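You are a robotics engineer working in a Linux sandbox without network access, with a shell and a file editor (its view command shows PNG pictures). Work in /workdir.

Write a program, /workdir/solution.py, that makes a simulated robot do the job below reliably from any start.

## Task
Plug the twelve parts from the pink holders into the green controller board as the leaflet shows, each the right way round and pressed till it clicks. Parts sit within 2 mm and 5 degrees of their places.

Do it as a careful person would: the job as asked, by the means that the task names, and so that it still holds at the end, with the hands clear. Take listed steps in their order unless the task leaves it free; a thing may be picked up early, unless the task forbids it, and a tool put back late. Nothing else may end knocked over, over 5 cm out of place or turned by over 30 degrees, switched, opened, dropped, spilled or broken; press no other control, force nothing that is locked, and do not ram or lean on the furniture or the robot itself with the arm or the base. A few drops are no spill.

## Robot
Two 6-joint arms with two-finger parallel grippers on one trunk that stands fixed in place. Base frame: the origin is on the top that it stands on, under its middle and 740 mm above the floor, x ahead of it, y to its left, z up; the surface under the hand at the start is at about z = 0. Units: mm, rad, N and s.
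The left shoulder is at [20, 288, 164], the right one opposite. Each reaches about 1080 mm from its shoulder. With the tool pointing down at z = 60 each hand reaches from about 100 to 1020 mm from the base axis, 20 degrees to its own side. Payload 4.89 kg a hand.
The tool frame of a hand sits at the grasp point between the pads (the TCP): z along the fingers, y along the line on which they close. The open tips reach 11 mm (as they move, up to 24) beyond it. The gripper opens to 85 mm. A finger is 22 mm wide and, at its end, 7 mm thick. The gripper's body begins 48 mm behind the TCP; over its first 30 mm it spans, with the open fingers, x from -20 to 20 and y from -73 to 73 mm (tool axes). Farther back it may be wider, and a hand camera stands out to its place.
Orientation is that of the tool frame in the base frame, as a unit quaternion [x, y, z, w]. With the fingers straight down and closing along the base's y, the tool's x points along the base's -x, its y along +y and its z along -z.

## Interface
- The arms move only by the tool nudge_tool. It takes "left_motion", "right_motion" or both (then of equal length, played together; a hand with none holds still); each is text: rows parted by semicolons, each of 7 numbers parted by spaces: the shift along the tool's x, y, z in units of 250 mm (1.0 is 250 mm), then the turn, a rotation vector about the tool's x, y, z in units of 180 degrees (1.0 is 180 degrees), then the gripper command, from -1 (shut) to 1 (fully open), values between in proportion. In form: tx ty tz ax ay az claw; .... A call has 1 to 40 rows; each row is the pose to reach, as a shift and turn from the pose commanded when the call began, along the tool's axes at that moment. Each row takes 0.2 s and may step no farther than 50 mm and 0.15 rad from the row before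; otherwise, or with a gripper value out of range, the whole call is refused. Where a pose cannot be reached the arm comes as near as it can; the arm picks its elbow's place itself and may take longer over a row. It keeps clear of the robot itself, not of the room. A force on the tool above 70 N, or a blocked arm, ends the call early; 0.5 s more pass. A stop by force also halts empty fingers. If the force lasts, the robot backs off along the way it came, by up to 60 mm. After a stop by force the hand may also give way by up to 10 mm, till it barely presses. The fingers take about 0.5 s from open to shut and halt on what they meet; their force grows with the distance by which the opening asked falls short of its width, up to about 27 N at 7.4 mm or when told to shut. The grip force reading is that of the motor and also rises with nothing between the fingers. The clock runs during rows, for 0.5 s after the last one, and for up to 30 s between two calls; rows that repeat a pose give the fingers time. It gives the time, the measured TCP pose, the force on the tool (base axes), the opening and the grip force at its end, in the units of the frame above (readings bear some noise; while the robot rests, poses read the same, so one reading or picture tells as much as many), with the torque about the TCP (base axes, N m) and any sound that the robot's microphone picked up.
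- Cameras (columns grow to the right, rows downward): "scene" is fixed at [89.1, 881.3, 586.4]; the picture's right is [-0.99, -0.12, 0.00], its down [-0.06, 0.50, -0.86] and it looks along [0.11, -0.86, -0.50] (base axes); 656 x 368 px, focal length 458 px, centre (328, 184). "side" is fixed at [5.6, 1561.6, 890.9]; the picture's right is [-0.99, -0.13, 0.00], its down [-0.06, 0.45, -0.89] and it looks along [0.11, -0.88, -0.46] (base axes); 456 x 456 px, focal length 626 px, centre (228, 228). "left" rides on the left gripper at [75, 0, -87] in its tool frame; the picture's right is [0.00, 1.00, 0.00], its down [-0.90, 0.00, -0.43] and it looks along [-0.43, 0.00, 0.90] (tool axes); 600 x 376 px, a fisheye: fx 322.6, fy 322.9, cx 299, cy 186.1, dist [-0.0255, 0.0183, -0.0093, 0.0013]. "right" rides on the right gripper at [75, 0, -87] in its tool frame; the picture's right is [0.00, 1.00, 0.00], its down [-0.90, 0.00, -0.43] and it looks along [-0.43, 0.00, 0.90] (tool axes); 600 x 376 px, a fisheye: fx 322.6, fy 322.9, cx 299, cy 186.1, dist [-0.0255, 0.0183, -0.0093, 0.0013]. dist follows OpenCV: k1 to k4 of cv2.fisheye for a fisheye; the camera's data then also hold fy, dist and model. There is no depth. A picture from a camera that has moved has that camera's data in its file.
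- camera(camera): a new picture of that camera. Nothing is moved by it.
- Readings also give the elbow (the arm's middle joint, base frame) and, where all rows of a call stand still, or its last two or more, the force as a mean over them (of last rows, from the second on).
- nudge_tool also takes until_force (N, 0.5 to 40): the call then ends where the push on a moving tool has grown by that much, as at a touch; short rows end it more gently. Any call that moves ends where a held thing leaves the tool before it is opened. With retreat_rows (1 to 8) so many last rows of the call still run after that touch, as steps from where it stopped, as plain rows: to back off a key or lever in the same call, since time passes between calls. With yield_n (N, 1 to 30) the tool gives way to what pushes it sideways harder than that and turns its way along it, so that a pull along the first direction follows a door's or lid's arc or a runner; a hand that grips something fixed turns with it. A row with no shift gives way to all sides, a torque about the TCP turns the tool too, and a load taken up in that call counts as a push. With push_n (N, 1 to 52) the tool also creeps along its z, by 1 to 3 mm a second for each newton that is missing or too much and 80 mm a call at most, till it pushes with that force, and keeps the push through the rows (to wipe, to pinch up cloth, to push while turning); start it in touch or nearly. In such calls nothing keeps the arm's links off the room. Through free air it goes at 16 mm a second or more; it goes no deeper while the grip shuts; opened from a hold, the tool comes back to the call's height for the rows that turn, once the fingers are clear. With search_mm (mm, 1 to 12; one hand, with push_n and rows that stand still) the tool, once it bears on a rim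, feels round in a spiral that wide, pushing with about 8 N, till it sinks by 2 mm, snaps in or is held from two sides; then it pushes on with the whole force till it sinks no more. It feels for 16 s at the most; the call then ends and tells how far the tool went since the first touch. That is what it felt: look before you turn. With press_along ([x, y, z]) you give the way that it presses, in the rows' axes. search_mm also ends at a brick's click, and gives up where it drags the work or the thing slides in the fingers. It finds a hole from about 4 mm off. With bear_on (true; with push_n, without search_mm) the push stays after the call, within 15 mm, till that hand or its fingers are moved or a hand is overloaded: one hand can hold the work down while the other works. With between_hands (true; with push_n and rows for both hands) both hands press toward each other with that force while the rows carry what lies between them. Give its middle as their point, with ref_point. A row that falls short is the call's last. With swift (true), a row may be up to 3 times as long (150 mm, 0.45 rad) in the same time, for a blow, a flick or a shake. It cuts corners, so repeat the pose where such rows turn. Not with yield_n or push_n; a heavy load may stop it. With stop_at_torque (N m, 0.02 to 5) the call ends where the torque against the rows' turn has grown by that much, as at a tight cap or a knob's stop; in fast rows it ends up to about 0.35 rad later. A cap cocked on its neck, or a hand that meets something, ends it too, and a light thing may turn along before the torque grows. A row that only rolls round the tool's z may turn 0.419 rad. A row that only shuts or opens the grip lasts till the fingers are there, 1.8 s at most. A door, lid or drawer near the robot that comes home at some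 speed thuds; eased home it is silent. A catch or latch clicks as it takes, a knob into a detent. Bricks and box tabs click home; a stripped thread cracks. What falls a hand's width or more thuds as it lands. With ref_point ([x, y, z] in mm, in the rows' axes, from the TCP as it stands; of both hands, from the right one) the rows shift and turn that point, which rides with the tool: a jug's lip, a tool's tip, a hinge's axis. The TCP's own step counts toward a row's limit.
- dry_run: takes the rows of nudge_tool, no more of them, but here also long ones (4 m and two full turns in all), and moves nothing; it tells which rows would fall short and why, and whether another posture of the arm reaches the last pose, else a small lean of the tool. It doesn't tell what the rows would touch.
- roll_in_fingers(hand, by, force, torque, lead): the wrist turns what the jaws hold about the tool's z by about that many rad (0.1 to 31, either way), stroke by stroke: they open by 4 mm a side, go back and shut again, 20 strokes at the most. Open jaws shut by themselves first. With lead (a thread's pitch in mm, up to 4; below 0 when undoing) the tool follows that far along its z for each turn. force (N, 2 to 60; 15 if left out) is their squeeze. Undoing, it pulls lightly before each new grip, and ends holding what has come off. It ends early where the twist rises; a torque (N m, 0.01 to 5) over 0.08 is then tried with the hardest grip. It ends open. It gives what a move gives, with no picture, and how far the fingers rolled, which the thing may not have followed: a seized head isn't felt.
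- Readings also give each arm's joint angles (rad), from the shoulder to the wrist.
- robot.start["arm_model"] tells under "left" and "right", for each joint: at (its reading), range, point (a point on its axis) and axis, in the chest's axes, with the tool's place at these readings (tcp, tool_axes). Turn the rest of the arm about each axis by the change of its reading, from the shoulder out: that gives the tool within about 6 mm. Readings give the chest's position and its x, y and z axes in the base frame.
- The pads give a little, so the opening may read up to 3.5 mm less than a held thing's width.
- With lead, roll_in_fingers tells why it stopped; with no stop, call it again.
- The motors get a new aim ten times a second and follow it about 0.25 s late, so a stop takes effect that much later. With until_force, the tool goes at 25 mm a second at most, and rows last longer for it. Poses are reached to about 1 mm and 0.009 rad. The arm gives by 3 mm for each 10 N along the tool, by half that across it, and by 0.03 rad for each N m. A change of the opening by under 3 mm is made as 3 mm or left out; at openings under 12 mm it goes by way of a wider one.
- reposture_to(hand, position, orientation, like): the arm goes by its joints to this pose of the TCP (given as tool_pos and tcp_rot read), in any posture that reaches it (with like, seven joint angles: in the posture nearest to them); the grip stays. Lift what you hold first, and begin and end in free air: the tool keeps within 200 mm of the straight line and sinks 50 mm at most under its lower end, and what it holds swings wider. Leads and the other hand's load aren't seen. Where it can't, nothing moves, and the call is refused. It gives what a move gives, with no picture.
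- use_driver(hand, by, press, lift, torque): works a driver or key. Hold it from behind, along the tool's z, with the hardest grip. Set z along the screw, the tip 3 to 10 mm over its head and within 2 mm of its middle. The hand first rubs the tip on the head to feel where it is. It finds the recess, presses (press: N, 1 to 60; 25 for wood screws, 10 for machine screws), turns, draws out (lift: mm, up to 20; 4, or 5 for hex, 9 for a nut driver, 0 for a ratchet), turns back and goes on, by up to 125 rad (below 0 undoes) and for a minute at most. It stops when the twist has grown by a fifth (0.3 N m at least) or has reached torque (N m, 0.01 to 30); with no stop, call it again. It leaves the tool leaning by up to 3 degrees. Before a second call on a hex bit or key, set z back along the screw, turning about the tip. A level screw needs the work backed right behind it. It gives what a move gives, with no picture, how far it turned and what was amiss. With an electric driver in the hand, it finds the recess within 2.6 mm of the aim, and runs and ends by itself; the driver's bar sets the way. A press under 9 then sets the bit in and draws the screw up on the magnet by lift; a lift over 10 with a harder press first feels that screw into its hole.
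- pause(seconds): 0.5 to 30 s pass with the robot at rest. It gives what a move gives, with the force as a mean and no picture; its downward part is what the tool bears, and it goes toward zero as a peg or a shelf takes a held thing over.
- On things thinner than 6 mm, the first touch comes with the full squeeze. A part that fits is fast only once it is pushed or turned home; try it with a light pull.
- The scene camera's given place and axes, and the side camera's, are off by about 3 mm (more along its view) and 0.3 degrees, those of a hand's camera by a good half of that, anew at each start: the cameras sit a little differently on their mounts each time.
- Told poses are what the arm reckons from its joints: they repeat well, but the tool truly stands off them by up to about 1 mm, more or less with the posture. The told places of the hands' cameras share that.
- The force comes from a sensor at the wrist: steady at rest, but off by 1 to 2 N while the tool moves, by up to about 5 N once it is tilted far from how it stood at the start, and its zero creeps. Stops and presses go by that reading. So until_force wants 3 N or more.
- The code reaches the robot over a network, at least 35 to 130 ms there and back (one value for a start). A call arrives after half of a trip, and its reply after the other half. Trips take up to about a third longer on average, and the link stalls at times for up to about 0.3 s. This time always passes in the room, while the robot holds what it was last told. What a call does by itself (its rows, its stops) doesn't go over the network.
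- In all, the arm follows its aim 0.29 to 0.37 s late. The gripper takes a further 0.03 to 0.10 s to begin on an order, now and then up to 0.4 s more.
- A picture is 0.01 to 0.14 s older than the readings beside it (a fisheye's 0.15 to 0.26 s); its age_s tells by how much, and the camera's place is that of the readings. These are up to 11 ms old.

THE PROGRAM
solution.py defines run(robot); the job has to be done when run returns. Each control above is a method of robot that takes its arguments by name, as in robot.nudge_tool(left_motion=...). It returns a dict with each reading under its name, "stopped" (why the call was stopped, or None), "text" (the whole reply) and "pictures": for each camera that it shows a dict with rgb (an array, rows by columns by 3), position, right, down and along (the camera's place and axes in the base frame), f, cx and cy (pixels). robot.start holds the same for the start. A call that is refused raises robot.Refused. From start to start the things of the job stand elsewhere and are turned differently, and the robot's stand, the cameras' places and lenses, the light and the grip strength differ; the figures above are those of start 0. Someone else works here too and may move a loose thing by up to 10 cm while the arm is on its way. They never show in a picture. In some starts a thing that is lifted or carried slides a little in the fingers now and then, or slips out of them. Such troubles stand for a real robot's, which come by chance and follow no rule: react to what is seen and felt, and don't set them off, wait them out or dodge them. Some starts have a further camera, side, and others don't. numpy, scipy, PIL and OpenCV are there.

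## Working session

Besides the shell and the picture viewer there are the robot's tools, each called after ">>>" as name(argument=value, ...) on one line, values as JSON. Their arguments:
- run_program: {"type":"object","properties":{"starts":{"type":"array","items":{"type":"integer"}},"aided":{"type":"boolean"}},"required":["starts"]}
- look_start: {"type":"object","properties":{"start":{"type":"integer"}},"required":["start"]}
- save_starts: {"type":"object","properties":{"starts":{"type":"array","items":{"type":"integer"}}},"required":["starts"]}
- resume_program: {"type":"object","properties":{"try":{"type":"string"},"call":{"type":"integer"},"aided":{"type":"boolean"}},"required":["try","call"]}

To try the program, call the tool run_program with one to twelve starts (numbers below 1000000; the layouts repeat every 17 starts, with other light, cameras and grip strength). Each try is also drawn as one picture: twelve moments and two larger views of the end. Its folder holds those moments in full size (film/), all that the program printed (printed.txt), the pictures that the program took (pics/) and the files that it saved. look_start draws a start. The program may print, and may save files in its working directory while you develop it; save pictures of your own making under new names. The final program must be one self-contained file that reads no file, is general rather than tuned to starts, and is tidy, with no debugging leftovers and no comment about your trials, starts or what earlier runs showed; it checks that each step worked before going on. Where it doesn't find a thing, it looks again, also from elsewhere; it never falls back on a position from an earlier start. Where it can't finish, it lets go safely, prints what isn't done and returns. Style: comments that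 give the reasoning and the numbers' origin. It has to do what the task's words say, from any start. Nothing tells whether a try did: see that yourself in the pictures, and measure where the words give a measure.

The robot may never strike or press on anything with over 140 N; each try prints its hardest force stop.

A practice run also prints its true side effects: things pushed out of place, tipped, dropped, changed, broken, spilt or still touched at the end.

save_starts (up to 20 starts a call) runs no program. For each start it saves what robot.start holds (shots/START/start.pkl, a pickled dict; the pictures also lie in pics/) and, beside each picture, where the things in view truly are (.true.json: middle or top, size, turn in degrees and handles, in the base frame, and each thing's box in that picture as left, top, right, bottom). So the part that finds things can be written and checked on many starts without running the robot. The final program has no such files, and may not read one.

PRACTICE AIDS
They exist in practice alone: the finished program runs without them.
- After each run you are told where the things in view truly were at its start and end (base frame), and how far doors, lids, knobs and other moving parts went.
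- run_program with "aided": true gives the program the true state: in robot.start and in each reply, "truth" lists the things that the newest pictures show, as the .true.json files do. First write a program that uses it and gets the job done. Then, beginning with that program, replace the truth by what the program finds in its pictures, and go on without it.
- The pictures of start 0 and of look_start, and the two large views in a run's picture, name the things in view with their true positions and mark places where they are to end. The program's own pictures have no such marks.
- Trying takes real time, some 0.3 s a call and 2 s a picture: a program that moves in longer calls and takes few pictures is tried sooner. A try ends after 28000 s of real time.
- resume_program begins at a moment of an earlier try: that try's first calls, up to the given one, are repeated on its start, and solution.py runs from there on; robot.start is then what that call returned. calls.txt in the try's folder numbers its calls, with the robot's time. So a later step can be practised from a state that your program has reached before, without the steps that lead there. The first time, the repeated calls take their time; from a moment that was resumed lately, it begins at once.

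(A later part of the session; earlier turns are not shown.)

```bash
cd /workdir; cat src/c_motion.py src/d_bench.py
```

```text
# ---------------------------------------------------------------- keeping clear, and moving

class Trouble(Exception):
    """A step didn't work out; the caller looks again and tries anew."""


class Stuck(Trouble):
    """Nothing more can be tried for a part as things are, so that there is little use in going on with it."""


class Grid:
    """Square cells over the part of the bench that the arms can reach; rows run along x."""
    LOW, HIGH = np.array([-150.0, -1200.0]), np.array([950.0, 1000.0])

    def __init__(self, cell):
        self.cell = cell
        self.shape = tuple(((self.HIGH - self.LOW) / cell).astype(int))

    def index(self, points):
        cells = np.rint((points[..., :2] - self.LOW) / self.cell).astype(int)
        return cells[..., 0].clip(0, self.shape[0] - 1), cells[..., 1].clip(0, self.shape[1] - 1)

    def points(self, height=0.0):
        x, y = np.indices(self.shape) * self.cell + self.LOW[:, None, None]
        return np.stack([x, y, np.full(self.shape, height)], -1)

    def copied(self, grid, image):
        """An image over another grid, in this one's cells."""
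        return image[np.ix_(*(np.rint(np.arange(count) * self.cell / grid.cell).astype(int).clip(max=limit - 1)
                              for count, limit in zip(self.shape, grid.shape)))]

    def fill(self, image, points, value):
        """Paints the convex hull of the points."""
        corners = np.rint((points[:, 1::-1] - self.LOW[::-1]) / self.cell * 16).astype(np.int32)
        cv2.fillConvexPoly(image, cv2.convexHull(corners), float(value), shift=4)
        return image


def disc(radius):
    return cv2.getStructuringElement(cv2.MORPH_ELLIPSE, (2 * int(radius) + 1,) * 2)


FINE, COARSE = Grid(1.0), Grid(10.0)
LEAFLET_HEIGHT = 275.0


class Room:
    """What the arms must keep off: two walls, tall things on the bench, and low things under the fingers."""

    def __init__(self, back_wall, right_wall, tall):
        self.back_wall, self.right_wall = back_wall, right_wall
        levels = np.arange(50) * COARSE.cell
        self.distance = ndimage.distance_transform_edt(levels >= tall[..., None]) * COARSE.cell - COARSE.cell / 2
        self.near = self.wary = self.far = np.full(FINE.shape, 60.0, np.float32)

    def set_heights(self, heights, possible):
        """Fingers at work must stay over `near` and had better stay over `wary`; in the air they stay over `far`."""
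        self.near = cv2.dilate(heights, disc(1))
        self.wary = cv2.dilate(np.maximum(heights, possible), disc(4))
        # Someone may have put a part anywhere: the tallest is 28.5 mm high, and stands 10 mm higher in a holder.
        self.far = cv2.dilate(np.maximum(self.wary + 12, possible.clip(max=10) + 33), np.ones((17, 17), np.uint8))

    def clearance(self, balls):
        cells = (balls - np.r_[Grid.LOW, 0]) / COARSE.cell
        things = ndimage.map_coordinates(self.distance, np.moveaxis(cells, -1, 0), order=1, mode='nearest')
        walls = np.minimum(self.back_wall - balls[..., 0], balls[..., 1] - self.right_wall)
        arm = np.minimum(np.minimum(things, walls) - 15, np.where(BALL_LINKS < 8, balls[..., 2] - 50, np.inf))
        # The column can't move, and the fingers are checked by their own points.
        return (arm - BALL_RADII + np.where(BALL_LINKS == 8, 10, 0))[..., BALL_LINKS > 0].min(-1)


def ball_gap(balls, radii, others, other_radii):
    squares = (balls ** 2).sum(-1)[..., None] + (others ** 2).sum(-1) - 2 * balls @ others.T
    return (np.sqrt(squares.clip(0)) - radii[:, None] - other_radii).min((-1, -2))


ROW_SHIFT, ROW_TURN = 42.0, 0.135      # a little under the 50 mm and 0.15 rad that a row may take


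class Arm:
    def __init__(self, cell, name):
        self.cell, self.name, self.side = cell, name, SIDES[name]
        self.opening = 85.0                # as commanded
        self.load = np.zeros((0, 3))       # points of what it holds, in the tool frame
        self.mount = np.zeros(6)           # how far its camera sits off the told pose
        self.cast = None                   # its camera's colour cast
        self.frame = None                  # a view with the fingers open, which tells what they cover
        self.blocked = []                  # joint angles at which it has got stuck, and isn't sent again
        self.trail = []                    # the corners of its last ways through the air

    def reading(self, key):
        return np.array(self.cell.readings[f'{self.name}_{key}'], float)

    @property
    def other(self):
        return next(arm for arm in self.cell.arms if arm is not self)

    @property
    def tool(self):
        return pose(Rotation.from_quat(self.reading('tcp_rot')).as_matrix(), self.reading('tool_pos'))

    @property
    def joints(self):
        return np.delete(self.reading('joint angles'), 2)      # the third reading is a joint that this arm lacks

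    @property
    def gap(self):
        return float(self.reading('finger_gap'))

    def clearances(self, joints):
        """Room to spare (below 0: none) towards the arm itself, the pole, the room, and places where it got stuck."""
        balls, (a, b) = arm_balls(self.side, joints), OWN_PAIRS
        own = (length(balls[:, a] - balls[:, b]) - KEEP_RADII[a] - KEEP_RADII[b]).min(-1)
        pole = ball_gap(balls, KEEP_RADII, POLE_BALLS[:, :3], POLE_BALLS[:, 3] + 6)
        # With the wrist over the column the first joint would have to jump.
        wrist = length(balls[:, BALL_LINKS == 6][:, -1, :2] - SHOULDER[:2] * (1, self.side)) - WRIST_ASIDE - 25
        stuck = [200 * (length(joints - angles) - 0.2) for angles in self.blocked]
        return np.array([own, pole, wrist, self.cell.room.clearance(balls), *stuck])

    def own_clearance(self, joints):
        """The least of the clearances; -inf for joint angles out of range."""
        valid = ((joints > JOINT_RANGE[:, 0]) & (joints < JOINT_RANGE[:, 1])).all(-1)
        out = np.full(valid.shape, -np.inf)
        if valid.any():
            out[valid] = self.clearances(joints[valid]).min(0)
        return out

    def clearance_to_other(self, joints, other_joints=None):
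        others = arm_balls(-self.side, self.other.joints if other_joints is None else other_joints)
        return ball_gap(arm_balls(self.side, joints), KEEP_RADII, others, KEEP_RADII)

    def air_clearances(self, joints):
        """The clearances on a way through the air: also to the other arm, and of fingers and load over the bench."""
        points = place(tool_at(self.side, joints), np.r_[hand_points(self.gap), self.load])
        over = (points[..., 2] - self.cell.room.far[FINE.index(points)]).min(-1)
        return np.array([over, self.clearance_to_other(joints), *self.clearances(joints)]).T

    def route(self, goal):
        """Joint waypoints to the goal: straight if that is free, else by way of one or two drawn at random."""
        start = self.joints
        ends = np.minimum(self.air_clearances(np.array([start, goal])), 0) - 1

        def free(a, b, slack=0):
            # Near an end that is itself tight, the way may be as tight as that end, in that one respect.
            way = np.linspace(a, b, int(np.abs(b - a).max() / 0.035) + 2)
            floor = (ends[:, None] + 100 * length(way - np.array([[start], [goal]]))[..., None]).min(0).clip(max=-slack)
            return all((self.air_clearances(way[part]) >= floor[part]).all()
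                       for part in (slice(2, None, 5), slice(None)) if len(way[part]))

        if free(start, goal):
            return [goal]
        raised = [[q for q in joints_for(self.side, shifted(np.array([tool_at(self.side, end)] * 4),
                                                            np.outer((30, 70, 140, 240), UP)))
                   if length(q - end) < 1] for end in (start, goal)]
        for a, b in zip(*raised):
            if free(start, a) and free(a, b) and free(b, goal):
                return [a, b, goal]
        random = self.cell.random
        from_start, from_goal = [[start]], [[goal]]

        def vias():
            yield from raised[0] + raised[1]
            for scatter in (0.15, 0.3, 0.45, 0.6, 0.8):
                some = np.linspace(start, goal, 150) + random.normal(0, scatter, (150, 6)) * (1, 0.7, 0.7, 1, 0.5, 0.7)
                some = some[(self.air_clearances(some).min(1) > 5) & (self.own_clearance(some) > 5)]
                yield from some[np.argsort(length(some - start) + length(some - goal))][:40]
            # The way that the arm has come is a way out, even if the map has shifted a little since.
            back = [start]
            for corner in self.trail[::-1]:
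                if free(back[-1], corner, slack=9):
                    back = back + [corner]
                    from_start[:] = [back]
                    yield corner

        for via in vias():
            joined = []
            for tree in (from_start, from_goal):
                nearest = sorted(tree, key=lambda way: length(way[-1] - via) + 0.3 * len(way))[:3]
                way = next((way + [via] for way in nearest if way[-1] is via or free(way[-1], via)), None)
                if way:
                    tree.append(way)
                    joined.append(way)
            if len(joined) == 2:
                return joined[0][1:] + joined[1][-2::-1]
        raise Trouble(f'no free way for the {self.name} arm')

    def play(self, tools, **options):
        """One call that runs through the tool poses."""
        steps = offset(self.tool, np.array(tools)) / (250, 250, 250, np.pi, np.pi, np.pi)
        claw = np.clip(self.opening / 42.5 - 1, -1, 1)
        rows = '; '.join(' '.join(f'{value:.6f}' for value in (*step, claw)) for step in steps)
        return self.cell.act(self.cell.robot.nudge_tool, **{self.name + '_motion': rows}, **options)

    def check_arrival(self, goal, reply):
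        miss = offset(goal, self.tool)
        if 'held thing left' in (reply['stopped'] or ''):
            raise Trouble(f'the {self.name} hand has lost its load')
        if reply['stopped'] or length(miss[:3]) > 4 or length(miss[3:]) > 0.04:
            self.blocked.append(self.joints)
            raise Trouble(f"the {self.name} hand stopped {length(miss[:3]):.0f} mm short ({reply['stopped']})")

    def go_joints(self, goal):
        """Moves through the air, evenly in the joints, and comes to rest."""
        corners = [self.joints] + self.route(goal)
        self.trail = self.trail[-10:] + corners[:-1]
        dense = np.concatenate([np.linspace(a, b, 200) for a, b in zip(corners, corners[1:])])
        tools = tool_at(self.side, dense)
        steps = offset(tools[:-1], tools[1:])
        effort = np.max([length(steps[:, :3]) / ROW_SHIFT, length(steps[:, 3:]) / ROW_TURN,
                         np.abs(np.diff(dense, axis=0)).max(1) / 0.2], 0)
        spent = np.r_[0, np.cumsum(effort)] * (1.6 if len(self.load) else 1)      # a load is carried more gently
        # Each corner is a row of its own, and is held for one more so that the lagging arm doesn't cut it.
        marks = spent[::200].tolist() + [spent[-1]]
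        stops = np.concatenate([np.r_[np.linspace(a, b, int(b - a) + 2)[1:], b] for a, b in zip(marks, marks[1:])])
        rows = tool_at(self.side, np.stack([np.interp(stops, spent, angles) for angles in dense.T], -1))
        for chunk in np.array_split(rows, -(-len(rows) // 22)):      # short calls turn by less than half a turn
            self.check_arrival(chunk[-1], self.play(chunk))

    def go(self, tool):
        goal = joints_for(self.side, tool)
        if not np.isfinite(goal).all():
            raise Trouble(f'out of reach for the {self.name} arm')
        self.go_joints(goal)

    def slide(self, goal, step=20.0, **options):
        """Moves the tool along a straight line."""
        way = offset(self.tool, goal)
        count = int(max(length(way[:3]) / step, length(way[3:]) / 0.08)) + 1
        return self.play([nudged(self.tool, way * min(i / count, 1)) for i in range(1, count + 2)], **options)

    def reach(self, goal, step=20.0):
        """Slides to the goal, with a second go if friction or the give of the arm has left it off."""
        reply = self.slide(goal, step)
        if not reply['stopped'] and length(offset(goal, self.tool)[:3]) > 1.2:
            reply = self.slide(goal, step)
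        self.check_arrival(goal, reply)

    def set_opening(self, opening):
        self.opening = opening
        self.play([self.tool] * 3)

    def view(self, picture):
        view = View(picture, self.mount)
        view.arm = self
        self.cell.mask_robot(view)
        for block in finger_blocks(self.gap):
            view.cover(place(self.tool, block), 4)
        self.cast = balance(view, self.cast)
        return view

    def look(self):
        return self.view(self.cell.robot.camera(camera=self.name)['pictures'][self.name])


# Out of the way: leaning back with the hand high over the shoulder, or upright and turned so that the
# shoulder's housing leaves the bench beside the column free.
PARKS = np.array([[heading, lift, elbow, lift + elbow, np.pi / 2, 0] for heading, lift, elbow in
                  ((0, -0.45, 1.1), (0.7, -0.1, 0.6), (1.5, 0, 0.5), (-0.7, -0.3, 0.9), (-1.5, 0, 0.5))])
TIME_LIMIT = 4500.0      # s; five times what the job takes without mishaps


class Cell:
    """The robot with its two arms in its room."""

    def __init__(self, robot):
        self.robot, self.readings = robot, robot.start
        self.random = np.random.default_rng(0)
        self.clicks = 0
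        self.arms = [Arm(self, name) for name in SIDES]
        # Until the bench has been seen, the walls count as just beyond the arms, and all of the bench beyond
        # the sweep of the shoulders as leaflet.
        balls = np.concatenate([arm_balls(arm.side, arm.joints) for arm in self.arms])
        radii = np.tile(BALL_RADII, 2)
        self.room = Room((balls[:, 0] + radii).max() + 20, (balls[:, 1] - radii).min() - 30,
                         np.where(COARSE.points()[..., 0] > 320, LEAFLET_HEIGHT, 0))

    @property
    def is_late(self):
        return self.readings['time_s'] > TIME_LIMIT

    def act(self, control, **arguments):
        try:
            self.readings = control(**arguments)
        except self.robot.Refused as refusal:
            raise Trouble(f'refused: {refusal}') from None
        self.clicks += any(word in str(self.readings.get('heard')) for word in ('snap', 'click'))
        return self.readings

    def mask_robot(self, view):
        balls = [np.c_[arm_balls(arm.side, arm.joints), BALL_RADII + 6] for arm in self.arms]
        balls = np.concatenate([part[(BALL_LINKS < 8) | (length(part[-3, :3] - view.eye) > 40)] for part in balls])
        around = unit(np.array(list(itertools.product((-1, -0.4, 0.4, 1), repeat=3))))
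        camera = view.pose
        for *centre, radius in np.r_[balls, POLE_BALLS]:
            if unit(centre - camera[:3, 3]) @ camera[:3, 2] > 0.2 and length(centre - camera[:3, 3]) > 1.5 * radius:
                view.cover(centre + radius * around)

    def room_at_parks(self, arm, joints):
        """For each pose of the arm (first axis) and each park of the other: the room between the two."""
        rooms = np.stack([arm.clearance_to_other(joints, park) for park in PARKS], -1)
        return np.where(arm.other.own_clearance(PARKS) > 0, rooms, -np.inf)

    def make_way(self, arm, joints):
        """Parks the other arm so that this one can take all these joint angles."""
        rooms, other = self.room_at_parks(arm, joints).min(0), arm.other
        if rooms.max() <= 0:
            raise Trouble('the arms would meet')
        parks = PARKS[rooms >= min(rooms.max(), 25)]
        if np.abs(other.joints - parks).max(1).min() < 0.1:
            return
        try:
            if other.clearance_to_other(parks[:1])[0] < 0:
                raise Trouble('the park is taken')
            other.go_joints(parks[0])
        except Trouble:
            arm.go_joints(PARKS[0])
            other.go_joints(parks[0])


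# ---------------------------------------------------------------- the bench as a whole

# Colours are compared as (log red/green, log blue/green, log brightness): shade changes only the last.
WOOD, PINK = np.array([0.23, -0.34, 4.75]), np.array([0.30, 0.04, 5.0])


def log_colours(rgb):
    logs = np.log(rgb + 4)
    return np.stack([logs[..., 0] - logs[..., 1], logs[..., 2] - logs[..., 1], logs.mean(-1)], -1)


def is_wood(colours):
    """Wood's hue, at the strength that its grain allows; the walls have less than half of it."""
    strength = colours[..., :2] @ WOOD[:2] / (WOOD[:2] @ WOOD[:2])
    return (strength > 0.66) & (strength < 1.5) & (length(colours[..., :2] - strength[..., None] * WOOD[:2]) < 0.09)


def is_pink(colours):
    return (length(colours[..., :2] - PINK[:2]) < 0.13) & (colours[..., 2] > 4.2)


def is_green(colours):
    return (colours[..., 0] < -0.15) & (colours[..., 1] < 0.0)


def regions(mask, least=0):
    """The connected parts of a mask with at least so many cells, largest first."""
    count, labels, stats, _ = cv2.connectedComponentsWithStats(mask.astype(np.uint8), connectivity=4)
    sizes = stats[:, cv2.CC_STAT_AREA]
    return [labels == i for i in sorted(range(1, count), key=lambda i: -sizes[i]) if sizes[i] >= least]


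def opened(mask, radius):
    return cv2.morphologyEx(mask.astype(np.uint8), cv2.MORPH_OPEN, disc(radius)) > 0


def closed(mask, radius):
    return cv2.morphologyEx(mask.astype(np.uint8), cv2.MORPH_CLOSE, disc(radius)) > 0


# As measured in pictures: the green board and the steel plate under it (half sizes and height), and a holder.
BOARD_TOP, BOARD_HALF, PLATE_HALF = 13.2, np.array([120.0, 80.0]), np.array([132.0, 86.0])
PLATE_TOP = 6.0
HOLDER_TOP, HOLDER_HALF = 10.0, np.array([85.0, 62.5])
MAP = Grid(4.0)


class Bench:
    """What all pictures so far show of the bench, cell by cell."""

    def __init__(self):
        self.seen, self.wood, self.pink, self.green = np.zeros((4,) + MAP.shape)
        self.board = None
        self.holders = []

    def add(self, view):
        for height, test, count in ((0, is_wood, self.wood), (HOLDER_TOP, is_pink, self.pink),
                                    (BOARD_TOP, is_green, self.green)):
            points = MAP.points(height)
            pixels = view.project(points)
            # Near and steep views count most.
            weight = view.shows(pixels) * (unit(view.eye - points)[..., 2] > 0.4) * (400 / length(view.eye - points)) ** 4
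            count += weight * test(sample(view.colours, pixels))
        self.seen += weight

    def fade(self):
        """Lets the coming views outweigh those so far, since things may have been moved."""
        for count in (self.seen, self.wood, self.pink, self.green):
            count *= 0.03

    def rectangles(self, count, half):
        """Poses of the patches of one colour that are about as large as the rectangle, the likest first."""
        found = []
        for region in regions(opened(closed(count > 0.5 * self.seen, 3), 6), 2 * half.prod() / MAP.cell ** 2):
            centre, size, angle = cv2.minAreaRect(MAP.points()[region][:, :2].astype(np.float32))
            misfit = np.abs(np.sort(size) / np.sort(2 * half) - 1).max()
            if misfit < 0.25:
                found.append((misfit, pose(turn('z', rad(angle + 90 * (size[0] < size[1]))), (*centre, 0))))
        return [where for _, where in sorted(found, key=lambda entry: entry[0])]

    def footprint(self, where, half, grid=MAP):
        return grid.fill(np.zeros(grid.shape, np.uint8), place(where, box((*-half, 0), (*half, 0))), 1) > 0

    def update(self):
        """Sorts the cells into bare bench (with the board, the holders and small things) and the rest."""
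        self.holders = self.rectangles(self.pink, HOLDER_HALF)
        flat = opened(self.wood > 0.1 * self.seen, 1)
        for where, half in [(where, HOLDER_HALF) for where in self.holders] + [(self.board, PLATE_HALF)]:
            if where is not None:
                flat |= self.footprint(where, half + 8)
        flat = regions(closed(flat, 2))[0]
        self.flat = ~opened(~flat, 7)      # what is less than 60 mm across is taken for a part

    def room(self):
        """The walls stand where the wood ends. Behind the board, what isn't bench counts as leaflet."""
        x, y = MAP.points()[:, 0, 0], MAP.points()[0, :, 1]
        back_wall = x[self.flat.sum(1) > 80 / MAP.cell].max()
        right_wall = y[self.flat.sum(0) > 120 / MAP.cell].min()
        behind = 320 if self.board is None else self.board[0, 3] + 60
        # A leaflet leans back by 32 degrees from its lower edge; 1.8 is a little steeper than that.
        depth = np.cumsum(~self.flat & (x > behind)[:, None], 0) * MAP.cell
        tall = np.where(self.flat, 0, np.minimum(1.8 * depth, LEAFLET_HEIGHT))
        return Room(back_wall, right_wall, COARSE.copied(MAP, ndimage.maximum_filter(tall, 3)))


def balance(view, cast=None):
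    """Gives the view its colours, with the camera's cast and exposure taken out by way of the wood.

    Returns the cast, for later views of that camera that may show little wood.
    """
    colours = log_colours(view.smooth)
    some = colours[::4, ::4][view.clear[::4, ::4] > 0]
    if cast is None:
        cast = np.zeros(3)
        for _ in range(3):
            wood = some[is_wood(some - cast)]
            if len(wood) > 200:
                cast = np.median(wood, 0) - WOOD
    wood = some[is_wood(some - cast)]
    exposure = np.median(wood[:, 2]) - WOOD[2] if len(wood) > 500 else cast[2]
    view.colours = (colours - (cast[0], cast[1], exposure)).astype(np.float32)
    return cast
```

```bash
cd /workdir; cat src/e_board.py src/g_looking.py src/h_finding.py
```

```text
# ---------------------------------------------------------------- the board

def rectangle(width, depth, x=0.0, y=0.0, cut=0.0):
    """Corners, anticlockwise; `cut` takes off the corner at -x, -y, as the keys do."""
    w, d = width / 2, depth / 2
    corners = [(w, -d), (w, d), (-w, d)] + ([(-w, cut - d), (cut - w, -d)] if cut else [(-w, -d)])
    return np.array(corners) + (x, y)


def circle(diameter, x=0.0, y=0.0, count=24, flat=None):
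    """A polygon, anticlockwise; `flat` cuts it off that far below its middle."""
    half = 0.0 if flat is None else np.arccos(2 * flat / diameter)
    angles = np.linspace(half, 2 * np.pi - half, count + 1)[:count + (flat is not None)] - np.pi / 2
    return diameter / 2 * np.c_[np.cos(angles), np.sin(angles)] + (x, y)


def outward(outline):
    sides = unit(np.roll(outline, -1, 0) - outline)
    return np.c_[sides[:, 1], -sides[:, 0]]


def grown(outline, by):
    normals = outward(outline)
    before = np.roll(normals, 1, 0)
    return outline + by * (normals + before) / (1 + (normals * before).sum(1))[:, None]


def at_height(outline, z):
    return np.c_[outline, np.full(len(outline), z)]


def spread(start, end, spacing):
    """Points along a line, the ends left out."""
    count = max(1, round(length(end - start) / spacing))
    return start + (end - start) * (np.arange(count)[:, None] + 0.5) / count


# The plugs' outlines: the sockets' openings as measured in pictures, less the 0.3 mm of play on each side.
PLUGS = {'radio': rectangle(14, 26, cut=5.5), 'cpu': rectangle(28, 24, cut=5.5), 'display': rectangle(32, 20, cut=5.5),
         'buzzer': circle(18, count=9, flat=5.6), 'tilt': rectangle(16, 16, cut=5.5),
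         'motor': rectangle(16, 22, cut=5.5), 'fuse': rectangle(24, 3.2), 'relay': rectangle(23, 11, cut=4.2),
         'terminal': rectangle(18, 9, cut=3.4)}
# The sockets in the leaflet's order, in the board's frame (x to the right of its print, y up).
SOCKETS = [('radio', -87, 53), ('cpu', -29, 53), ('display', 29, 53), ('buzzer', 87, 53), ('tilt', -29, 3),
           ('knob', 29, 3), ('motor', -87, 3), ('motor', 87, 3), ('fuse', -29, -47), ('relay', 29, -47),
           ('terminal', -87, -47), ('terminal', 87, -47)]
RIM_TOP, PLAY, RIM_WIDTH = 20.1, 0.3, 2.5
SHAFT_TOP = 29.0      # the knob has no socket: it goes on a shaft that stands on a grey block of the rims' height


def rim_edges():
    """Points along both edges of the rims' tops, the directions in which the white ends, and their sockets."""
    points, normals, owners = [], [], []
    for index, (kind, x, y) in enumerate(SOCKETS):
        rings = ([(rectangle(17, 17), 1)] if kind == 'knob' else
                 [(grown(PLUGS[kind], PLAY), -1), (grown(PLUGS[kind], PLAY + RIM_WIDTH), 1)])
        for outline, sign in rings:
            corners = at_height(outline + (x, y), RIM_TOP)
            for start, end, normal in zip(corners, np.roll(corners, -1, 0), at_height(outward(outline), 0)):
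                line = spread(start, end, 3.0)
                points += list(line)
                normals += [sign * normal] * len(line)
                owners += [index] * len(line)
    return np.array(points), np.array(normals), np.array(owners)


RIM_POINTS, RIM_NORMALS, RIM_OWNERS = rim_edges()


def across(view, points, tangents):
    """The points' pixels, and the unit normals in the picture of the edges that run through them."""
    pixels, further = view.project(np.array([points, points + 0.1 * tangents]))
    along = unit(further - pixels)
    return pixels, np.c_[along[:, 1], -along[:, 0]]


def find_edges(view, pixels, normals, reach, step_of):
    """Looks along each normal for an edge within `reach` pixels, the strong and near rather than others.

    step_of turns the changes of colour along the way into the strength of the edge that is wanted.
    Returns how far off the edges are, and how clear (0 to 1).
    """
    offsets = np.arange(-np.ceil(reach) - 1.5, np.ceil(reach) + 1.6, 0.5)
    lines = pixels[:, None] + offsets[:, None] * normals[:, None]
    beside = normals[:, None, ::-1] * (1, -1)
    colours = sample(view.smooth, np.array([lines - beside, lines, lines + beside])).mean(0)
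    strength = step_of((colours[:, 4:] - colours[:, :-4]) / (colours[:, 2:-2].mean(-1, keepdims=True) + 40))
    before, here, after, offsets = strength[:, :-2], strength[:, 1:-1], strength[:, 2:], offsets[3:-3]
    clarity = np.where((here >= before) & (here > after), here.clip(0) ** 2 / (here ** 2 + 0.12 ** 2), 0)
    best = np.arange(len(pixels)), (np.sqrt(here.clip(0)) * clarity * np.exp(-(offsets / reach) ** 2)).argmax(1)
    fraction = (after - before)[best] / np.maximum((4 * (2 * here - before - after))[best], 1e-6)
    return offsets[best[1]] + fraction.clip(-0.25, 0.25), clarity[best]


def fit_edges(values, spreads, match, reaches):
    """Adjusts values so that a model's edges fall on the pictures'; a priori they are 0 +- spreads.

    match(values, reach) finds the edges. It returns a function that gives the model's distances from them
    for other values, and their weights. Returns the values and the share of edges that fit.
    """
    values, spreads = np.array(values, float), np.asarray(spreads, float)
    deltas = np.diag(np.minimum(spreads, 1) * 1e-3)
    for reach in reaches:
        distances, weights = match(values, reach)
        first = distances(values)
        slopes = np.stack([(distances(values + delta) - first) / delta.sum() for delta in deltas], 1)
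        step = np.zeros(len(values))
        for _ in range(4):
            left = first + slopes @ step
            weighted = slopes.T * weights / (1 + (left / (0.3 * reach)) ** 2) ** 2
            step = -np.linalg.solve(weighted @ slopes + np.diag(spreads ** -2), weighted @ first + values / spreads ** 2)
        values += step
    return values, (weights * np.exp(-left ** 2)).sum() / max(len(left), 1)


def match_rims(view, board, points, normals, reach):
    """The rim points that the view shows, each with the line in the picture that it belongs on."""
    seen = view.shows(view.project(place(board, points)))
    points, tangents = points[seen], np.cross(UP, normals[seen]) @ board[:3, :3].T
    pixels, normals = across(view, place(board, points), tangents)
    normals *= -1      # seen from above, this points away from the white
    offsets, weights = find_edges(view, pixels, normals, reach, lambda change: -change.mean(-1))
    return points, normals, (pixels * normals).sum(1) + offsets, weights


def rough_board(view, guess):
    """Slides and turns the pattern of the rims about the guess, both ways round, till it lies on white."""
    grid = np.stack(np.meshgrid(np.arange(-150, 151), np.arange(-150, 151), RIM_TOP), -1)[:, :, 0]
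    pixels = view.project(place(guess, grid))
    white = sample(view.smooth, pixels).min(-1)
    white = (view.shows(pixels) * (white - cv2.blur(white, (9, 9)))).astype(np.float32)
    best = []
    for angle in rad(np.add.outer((0, 180), np.arange(-8, 8.1, 1.0)).ravel()):
        pattern = np.zeros((261, 261), np.float32)
        middles = np.rint((RIM_POINTS - RIM_NORMALS * RIM_WIDTH / 2) @ turn('z', angle).T + 130).astype(int)
        pattern[middles[:, 1], middles[:, 0]] = 1
        _, score, _, (x, y) = cv2.minMaxLoc(cv2.matchTemplate(white, pattern, cv2.TM_CCORR))
        best.append((score, guess @ pose(turn('z', angle), (x - 20, y - 20, 0))))
    return max(best, key=lambda entry: entry[0])[1]


def fit_board(views, guess, spreads, mounts=(), use=slice(None), reaches=(4, 3, 2, 2, 1.5)):
    """The board's pose from its rims, and the share of them that fit. Also adjusts the camera mounts given.

    spreads: how far the guess may be off in x, y, z and about z.
    """
    def apply(values):
        for mount, part in zip(mounts, values[4:].reshape(-1, 6)):
            mount[:] = part
        return guess @ pose(turn('z', values[3]), values[:3])

    def match(values, reach):
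        board = apply(values)
        found = [match_rims(view, board, RIM_POINTS[use], RIM_NORMALS[use], reach) for view in views]

        def distances(trial):
            moved = apply(trial)
            return np.concatenate([(view.project(place(moved, points)) * normals).sum(1) - lines
                                   for view, (points, normals, lines, _) in zip(views, found)])

        # The arm's own errors are the same for all edges of a picture, so that these count as few.
        return distances, np.concatenate([entry[3] for entry in found]) * 0.2

    # The cameras sit about 1.5 mm and 0.17 degrees off their told poses.
    values, share = fit_edges(np.concatenate([np.zeros(4), *mounts]), [*spreads, *([1.2] * 3 + [0.003] * 3) * len(mounts)],
                              match, reaches)
    return apply(values), share / 0.2


# ---------------------------------------------------------------- choosing where to look from

def hidden_by_balls(eyes, points, balls, radii):
    """For each eye and point: whether one of that eye's balls lies between them."""
    rays = points - eyes[:, None]
    centres = balls - eyes[:, None]
    along = unit(rays) @ centres.swapaxes(1, 2)
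    miss = (centres ** 2).sum(-1)[:, None] - along ** 2
    return ((miss < radii ** 2) & (along > 0) & (along < length(rays)[..., None])).any(-1)


def viewpoints(arm, points, distances, tilt, avoid, side):
    """Tool poses from which the arm's camera sees the points, and their costs, the best first.

    Good is: all points in sight, near, about `tilt` off the vertical, a short way for the arm, from the
    direction `side` (if that isn't zero), and from elsewhere and turned otherwise than the views in `avoid`.
    """
    cell, target = arm.cell, points.mean(0)
    # The target stands above the picture's middle, where the open fingers don't cover it.
    yaw, pitch, above, aside, distance = np.array(list(itertools.product(
        rad(np.arange(0, 360, 30)), rad([-30, -15, 0, 15, 30, 45]), rad([9, 21]), rad([-28, 0, 28]), distances))).T
    axes = turn('z', yaw) @ turn('y', pitch) @ DOWN
    rays = (axes @ CAMERA[:3, :3] @ turn('x', above) @ turn('y', aside))[..., 2]
    eyes = target - distance[:, None] * rays
    tools = pose(axes, eyes - axes @ CAMERA[:3, 3])
    joints = joints_for(arm.side, tools)
    cost = (3 * np.log(distance / min(distances)) + ((np.arccos(-rays[:, 2]) - tilt) / rad(22)) ** 2
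            + 0.5 * length(joints - arm.joints) + 0.5 * pitch ** 2 + 12 * rays @ side)
    for view in avoid:
        cost += 4 * np.exp(-(length(rays - unit(target - view.eye)) / 0.5) ** 2)
        cost += 4 * np.exp(-(length(axes[..., 1] - view.pose[:3, 0]) / 1.1) ** 2)
    keep = np.nonzero(arm.own_clearance(joints) > 0)[0]
    keep = keep[np.argsort(cost[keep])][:500]
    fingers = place(tools[keep], hand_points(85))
    keep = keep[(fingers[..., 2] > cell.room.far[FINE.index(fingers)]).all(-1)]
    parks = cell.room_at_parks(arm, joints[keep]) > 10
    keep, parks = keep[parks.any(1)], parks[parks.any(1)]
    if not len(keep):
        return []
    balls = np.concatenate([arm_balls(arm.side, joints[keep])[:, BALL_LINKS < 8],
                            arm_balls(-arm.side, PARKS[parks.argmax(1)]),
                            np.broadcast_to(POLE_BALLS[:, :3], (len(keep), len(POLE_BALLS), 3))], 1)
    radii = np.r_[BALL_RADII[BALL_LINKS < 8], BALL_RADII, POLE_BALLS[:, 3]] + 6
    in_sight = (arm.frame.shows(arm.frame.lens(place(inverse(tools[keep] @ CAMERA), points)))
                & ~hidden_by_balls(eyes[keep], points, balls, radii))
    cost = cost[keep] + 12 * (1 - in_sight.mean(1)) + 0.7 * ~parks[:, 0]
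    return [(cost[i], tools[keep[i]]) for i in np.argsort(cost)[:5] if in_sight[i].mean() > 0.4]


# ---------------------------------------------------------------- finding the parts

SPOTS = Grid(3.0)
COUNTS = {kind: [socket[0] for socket in SOCKETS].count(kind) for kind in SHAPES}


class Part:
    def __init__(self, kind, where, certainty):
        self.kind, self.pose, self.certainty = kind, where, certainty
        self.examined = False      # seen from close by, and not touched since
        self.pressed = False       # pressed in its socket in vain
        self.refuted = None        # its pose as believed, if by that belief it hasn't gone into its socket
        self.failed = []           # tool poses with which it couldn't be gripped

    @property
    def shape(self):
        return SHAPES[self.kind]

    @property
    def middle(self):
        return place(self.pose, self.shape.middle[None])[0]


def resting(shape, ground, refuted=None):
    """A prior for Search: a loose part isn't sunk in the bench, doesn't hover, and most often stands upright."""
    def prior(poses):
        points = place(poses, shape.edge_points[:60])
        sunk = -1.5 - points[..., 2].min(-1)
        hovering = (points[..., 2] - ground[FINE.index(points)]).min(-1) - 2
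        # The map of the ground may be out of date, so that hovering costs no more than a weak clue is worth.
        score = 0.01 * poses[:, 2, 2] - 0.02 * sunk.clip(0) - 0.02 * hovering.clip(0, 3) - 0.002 * hovering.clip(0)
        # A plug that hasn't gone in was either ill aimed or the wrong way round; that decides a close call.
        return score if refuted is None else score - 0.1 * (length(offset(refuted, poses)[:, 3:]) < 0.6)

    return prior


def colour_patches(views, kinds, allowed):
    """For each kind, the middles of the patches of its colour, the likeliest first."""
    points = SPOTS.points(14)
    # What no picture shows counts as of every colour, so that the rim of the unseen doesn't stand out.
    shares, seen = np.full((len(kinds),) + SPOTS.shape, 0.01), np.full(SPOTS.shape, 0.01)
    for view in views:
        steep = unit(view.eye - points)[..., 2]
        near = steep > 0.45
        pixels = view.project(points[near])
        weight = view.shows(pixels) * (400 * steep[near] / length(view.eye - points[near])) ** 4
        colours = sample(view.colours, pixels)
        seen[near] += weight
        for share, kind in zip(shares, kinds):
            share[near] += weight * likeness(colours, SHAPES[kind].colour).clip(0)
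    patches = {}
    for share, kind in zip(shares / seen, kinds):
        # A patch of a part's size stands out from what is round it; the board and its plate don't.
        peaks = cv2.GaussianBlur(share, (0, 0), 2) - 0.8 * cv2.GaussianBlur(share, (0, 0), 7)
        found = (peaks == cv2.dilate(peaks, disc(7))) & (peaks > 0.08) & allowed & (seen > 0.05)
        patches[kind] = points[found][np.argsort(-peaks[found])]
    return patches


def best_views(views, centre, count):
    """The nearest views that show most of a part at the centre."""
    around = centre + box((-12, -12, 0), (12, 12, 8))
    showing = [view for view in views if view.shows(view.project(around)).mean() > 0.7 and unit(view.eye - centre)[2] > 0.4]
    return sorted(showing, key=lambda view: length(view.eye - centre))[:count]


def find_parts(views, wanted, allowed, ground, taken):
    """Up to wanted[kind] parts of each kind, where `allowed` and not at the points taken[kind]."""
    def is_free(kind, point):
        return all(length((point - other)[:2]) > 14 for other in taken[kind] + [part.middle for part in found])

    guesses, found = [], []
    for kind, centres in colour_patches(views, list(wanted), allowed).items():
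        for centre in [centre for centre in centres if is_free(kind, centre)][:wanted[kind] + 6]:
            if best_views(views, centre, 1):
                search = Search(SHAPES[kind], best_views(views, centre, 3), centre, resting(SHAPES[kind], ground))
                where = search.improve(search.roughly(centre), search.FINE)[0]
                guesses.append(Part(kind, where, search.certainty(where)))
    # Greys and blacks look alike, so each place goes to the kind that is surest of it.
    for part in sorted(guesses, key=lambda part: -part.certainty):
        if (part.certainty > 0.1 and is_free(part.kind, part.middle)
                and [other.kind for other in found].count(part.kind) < wanted[part.kind]):
            found.append(part)
    return found
```

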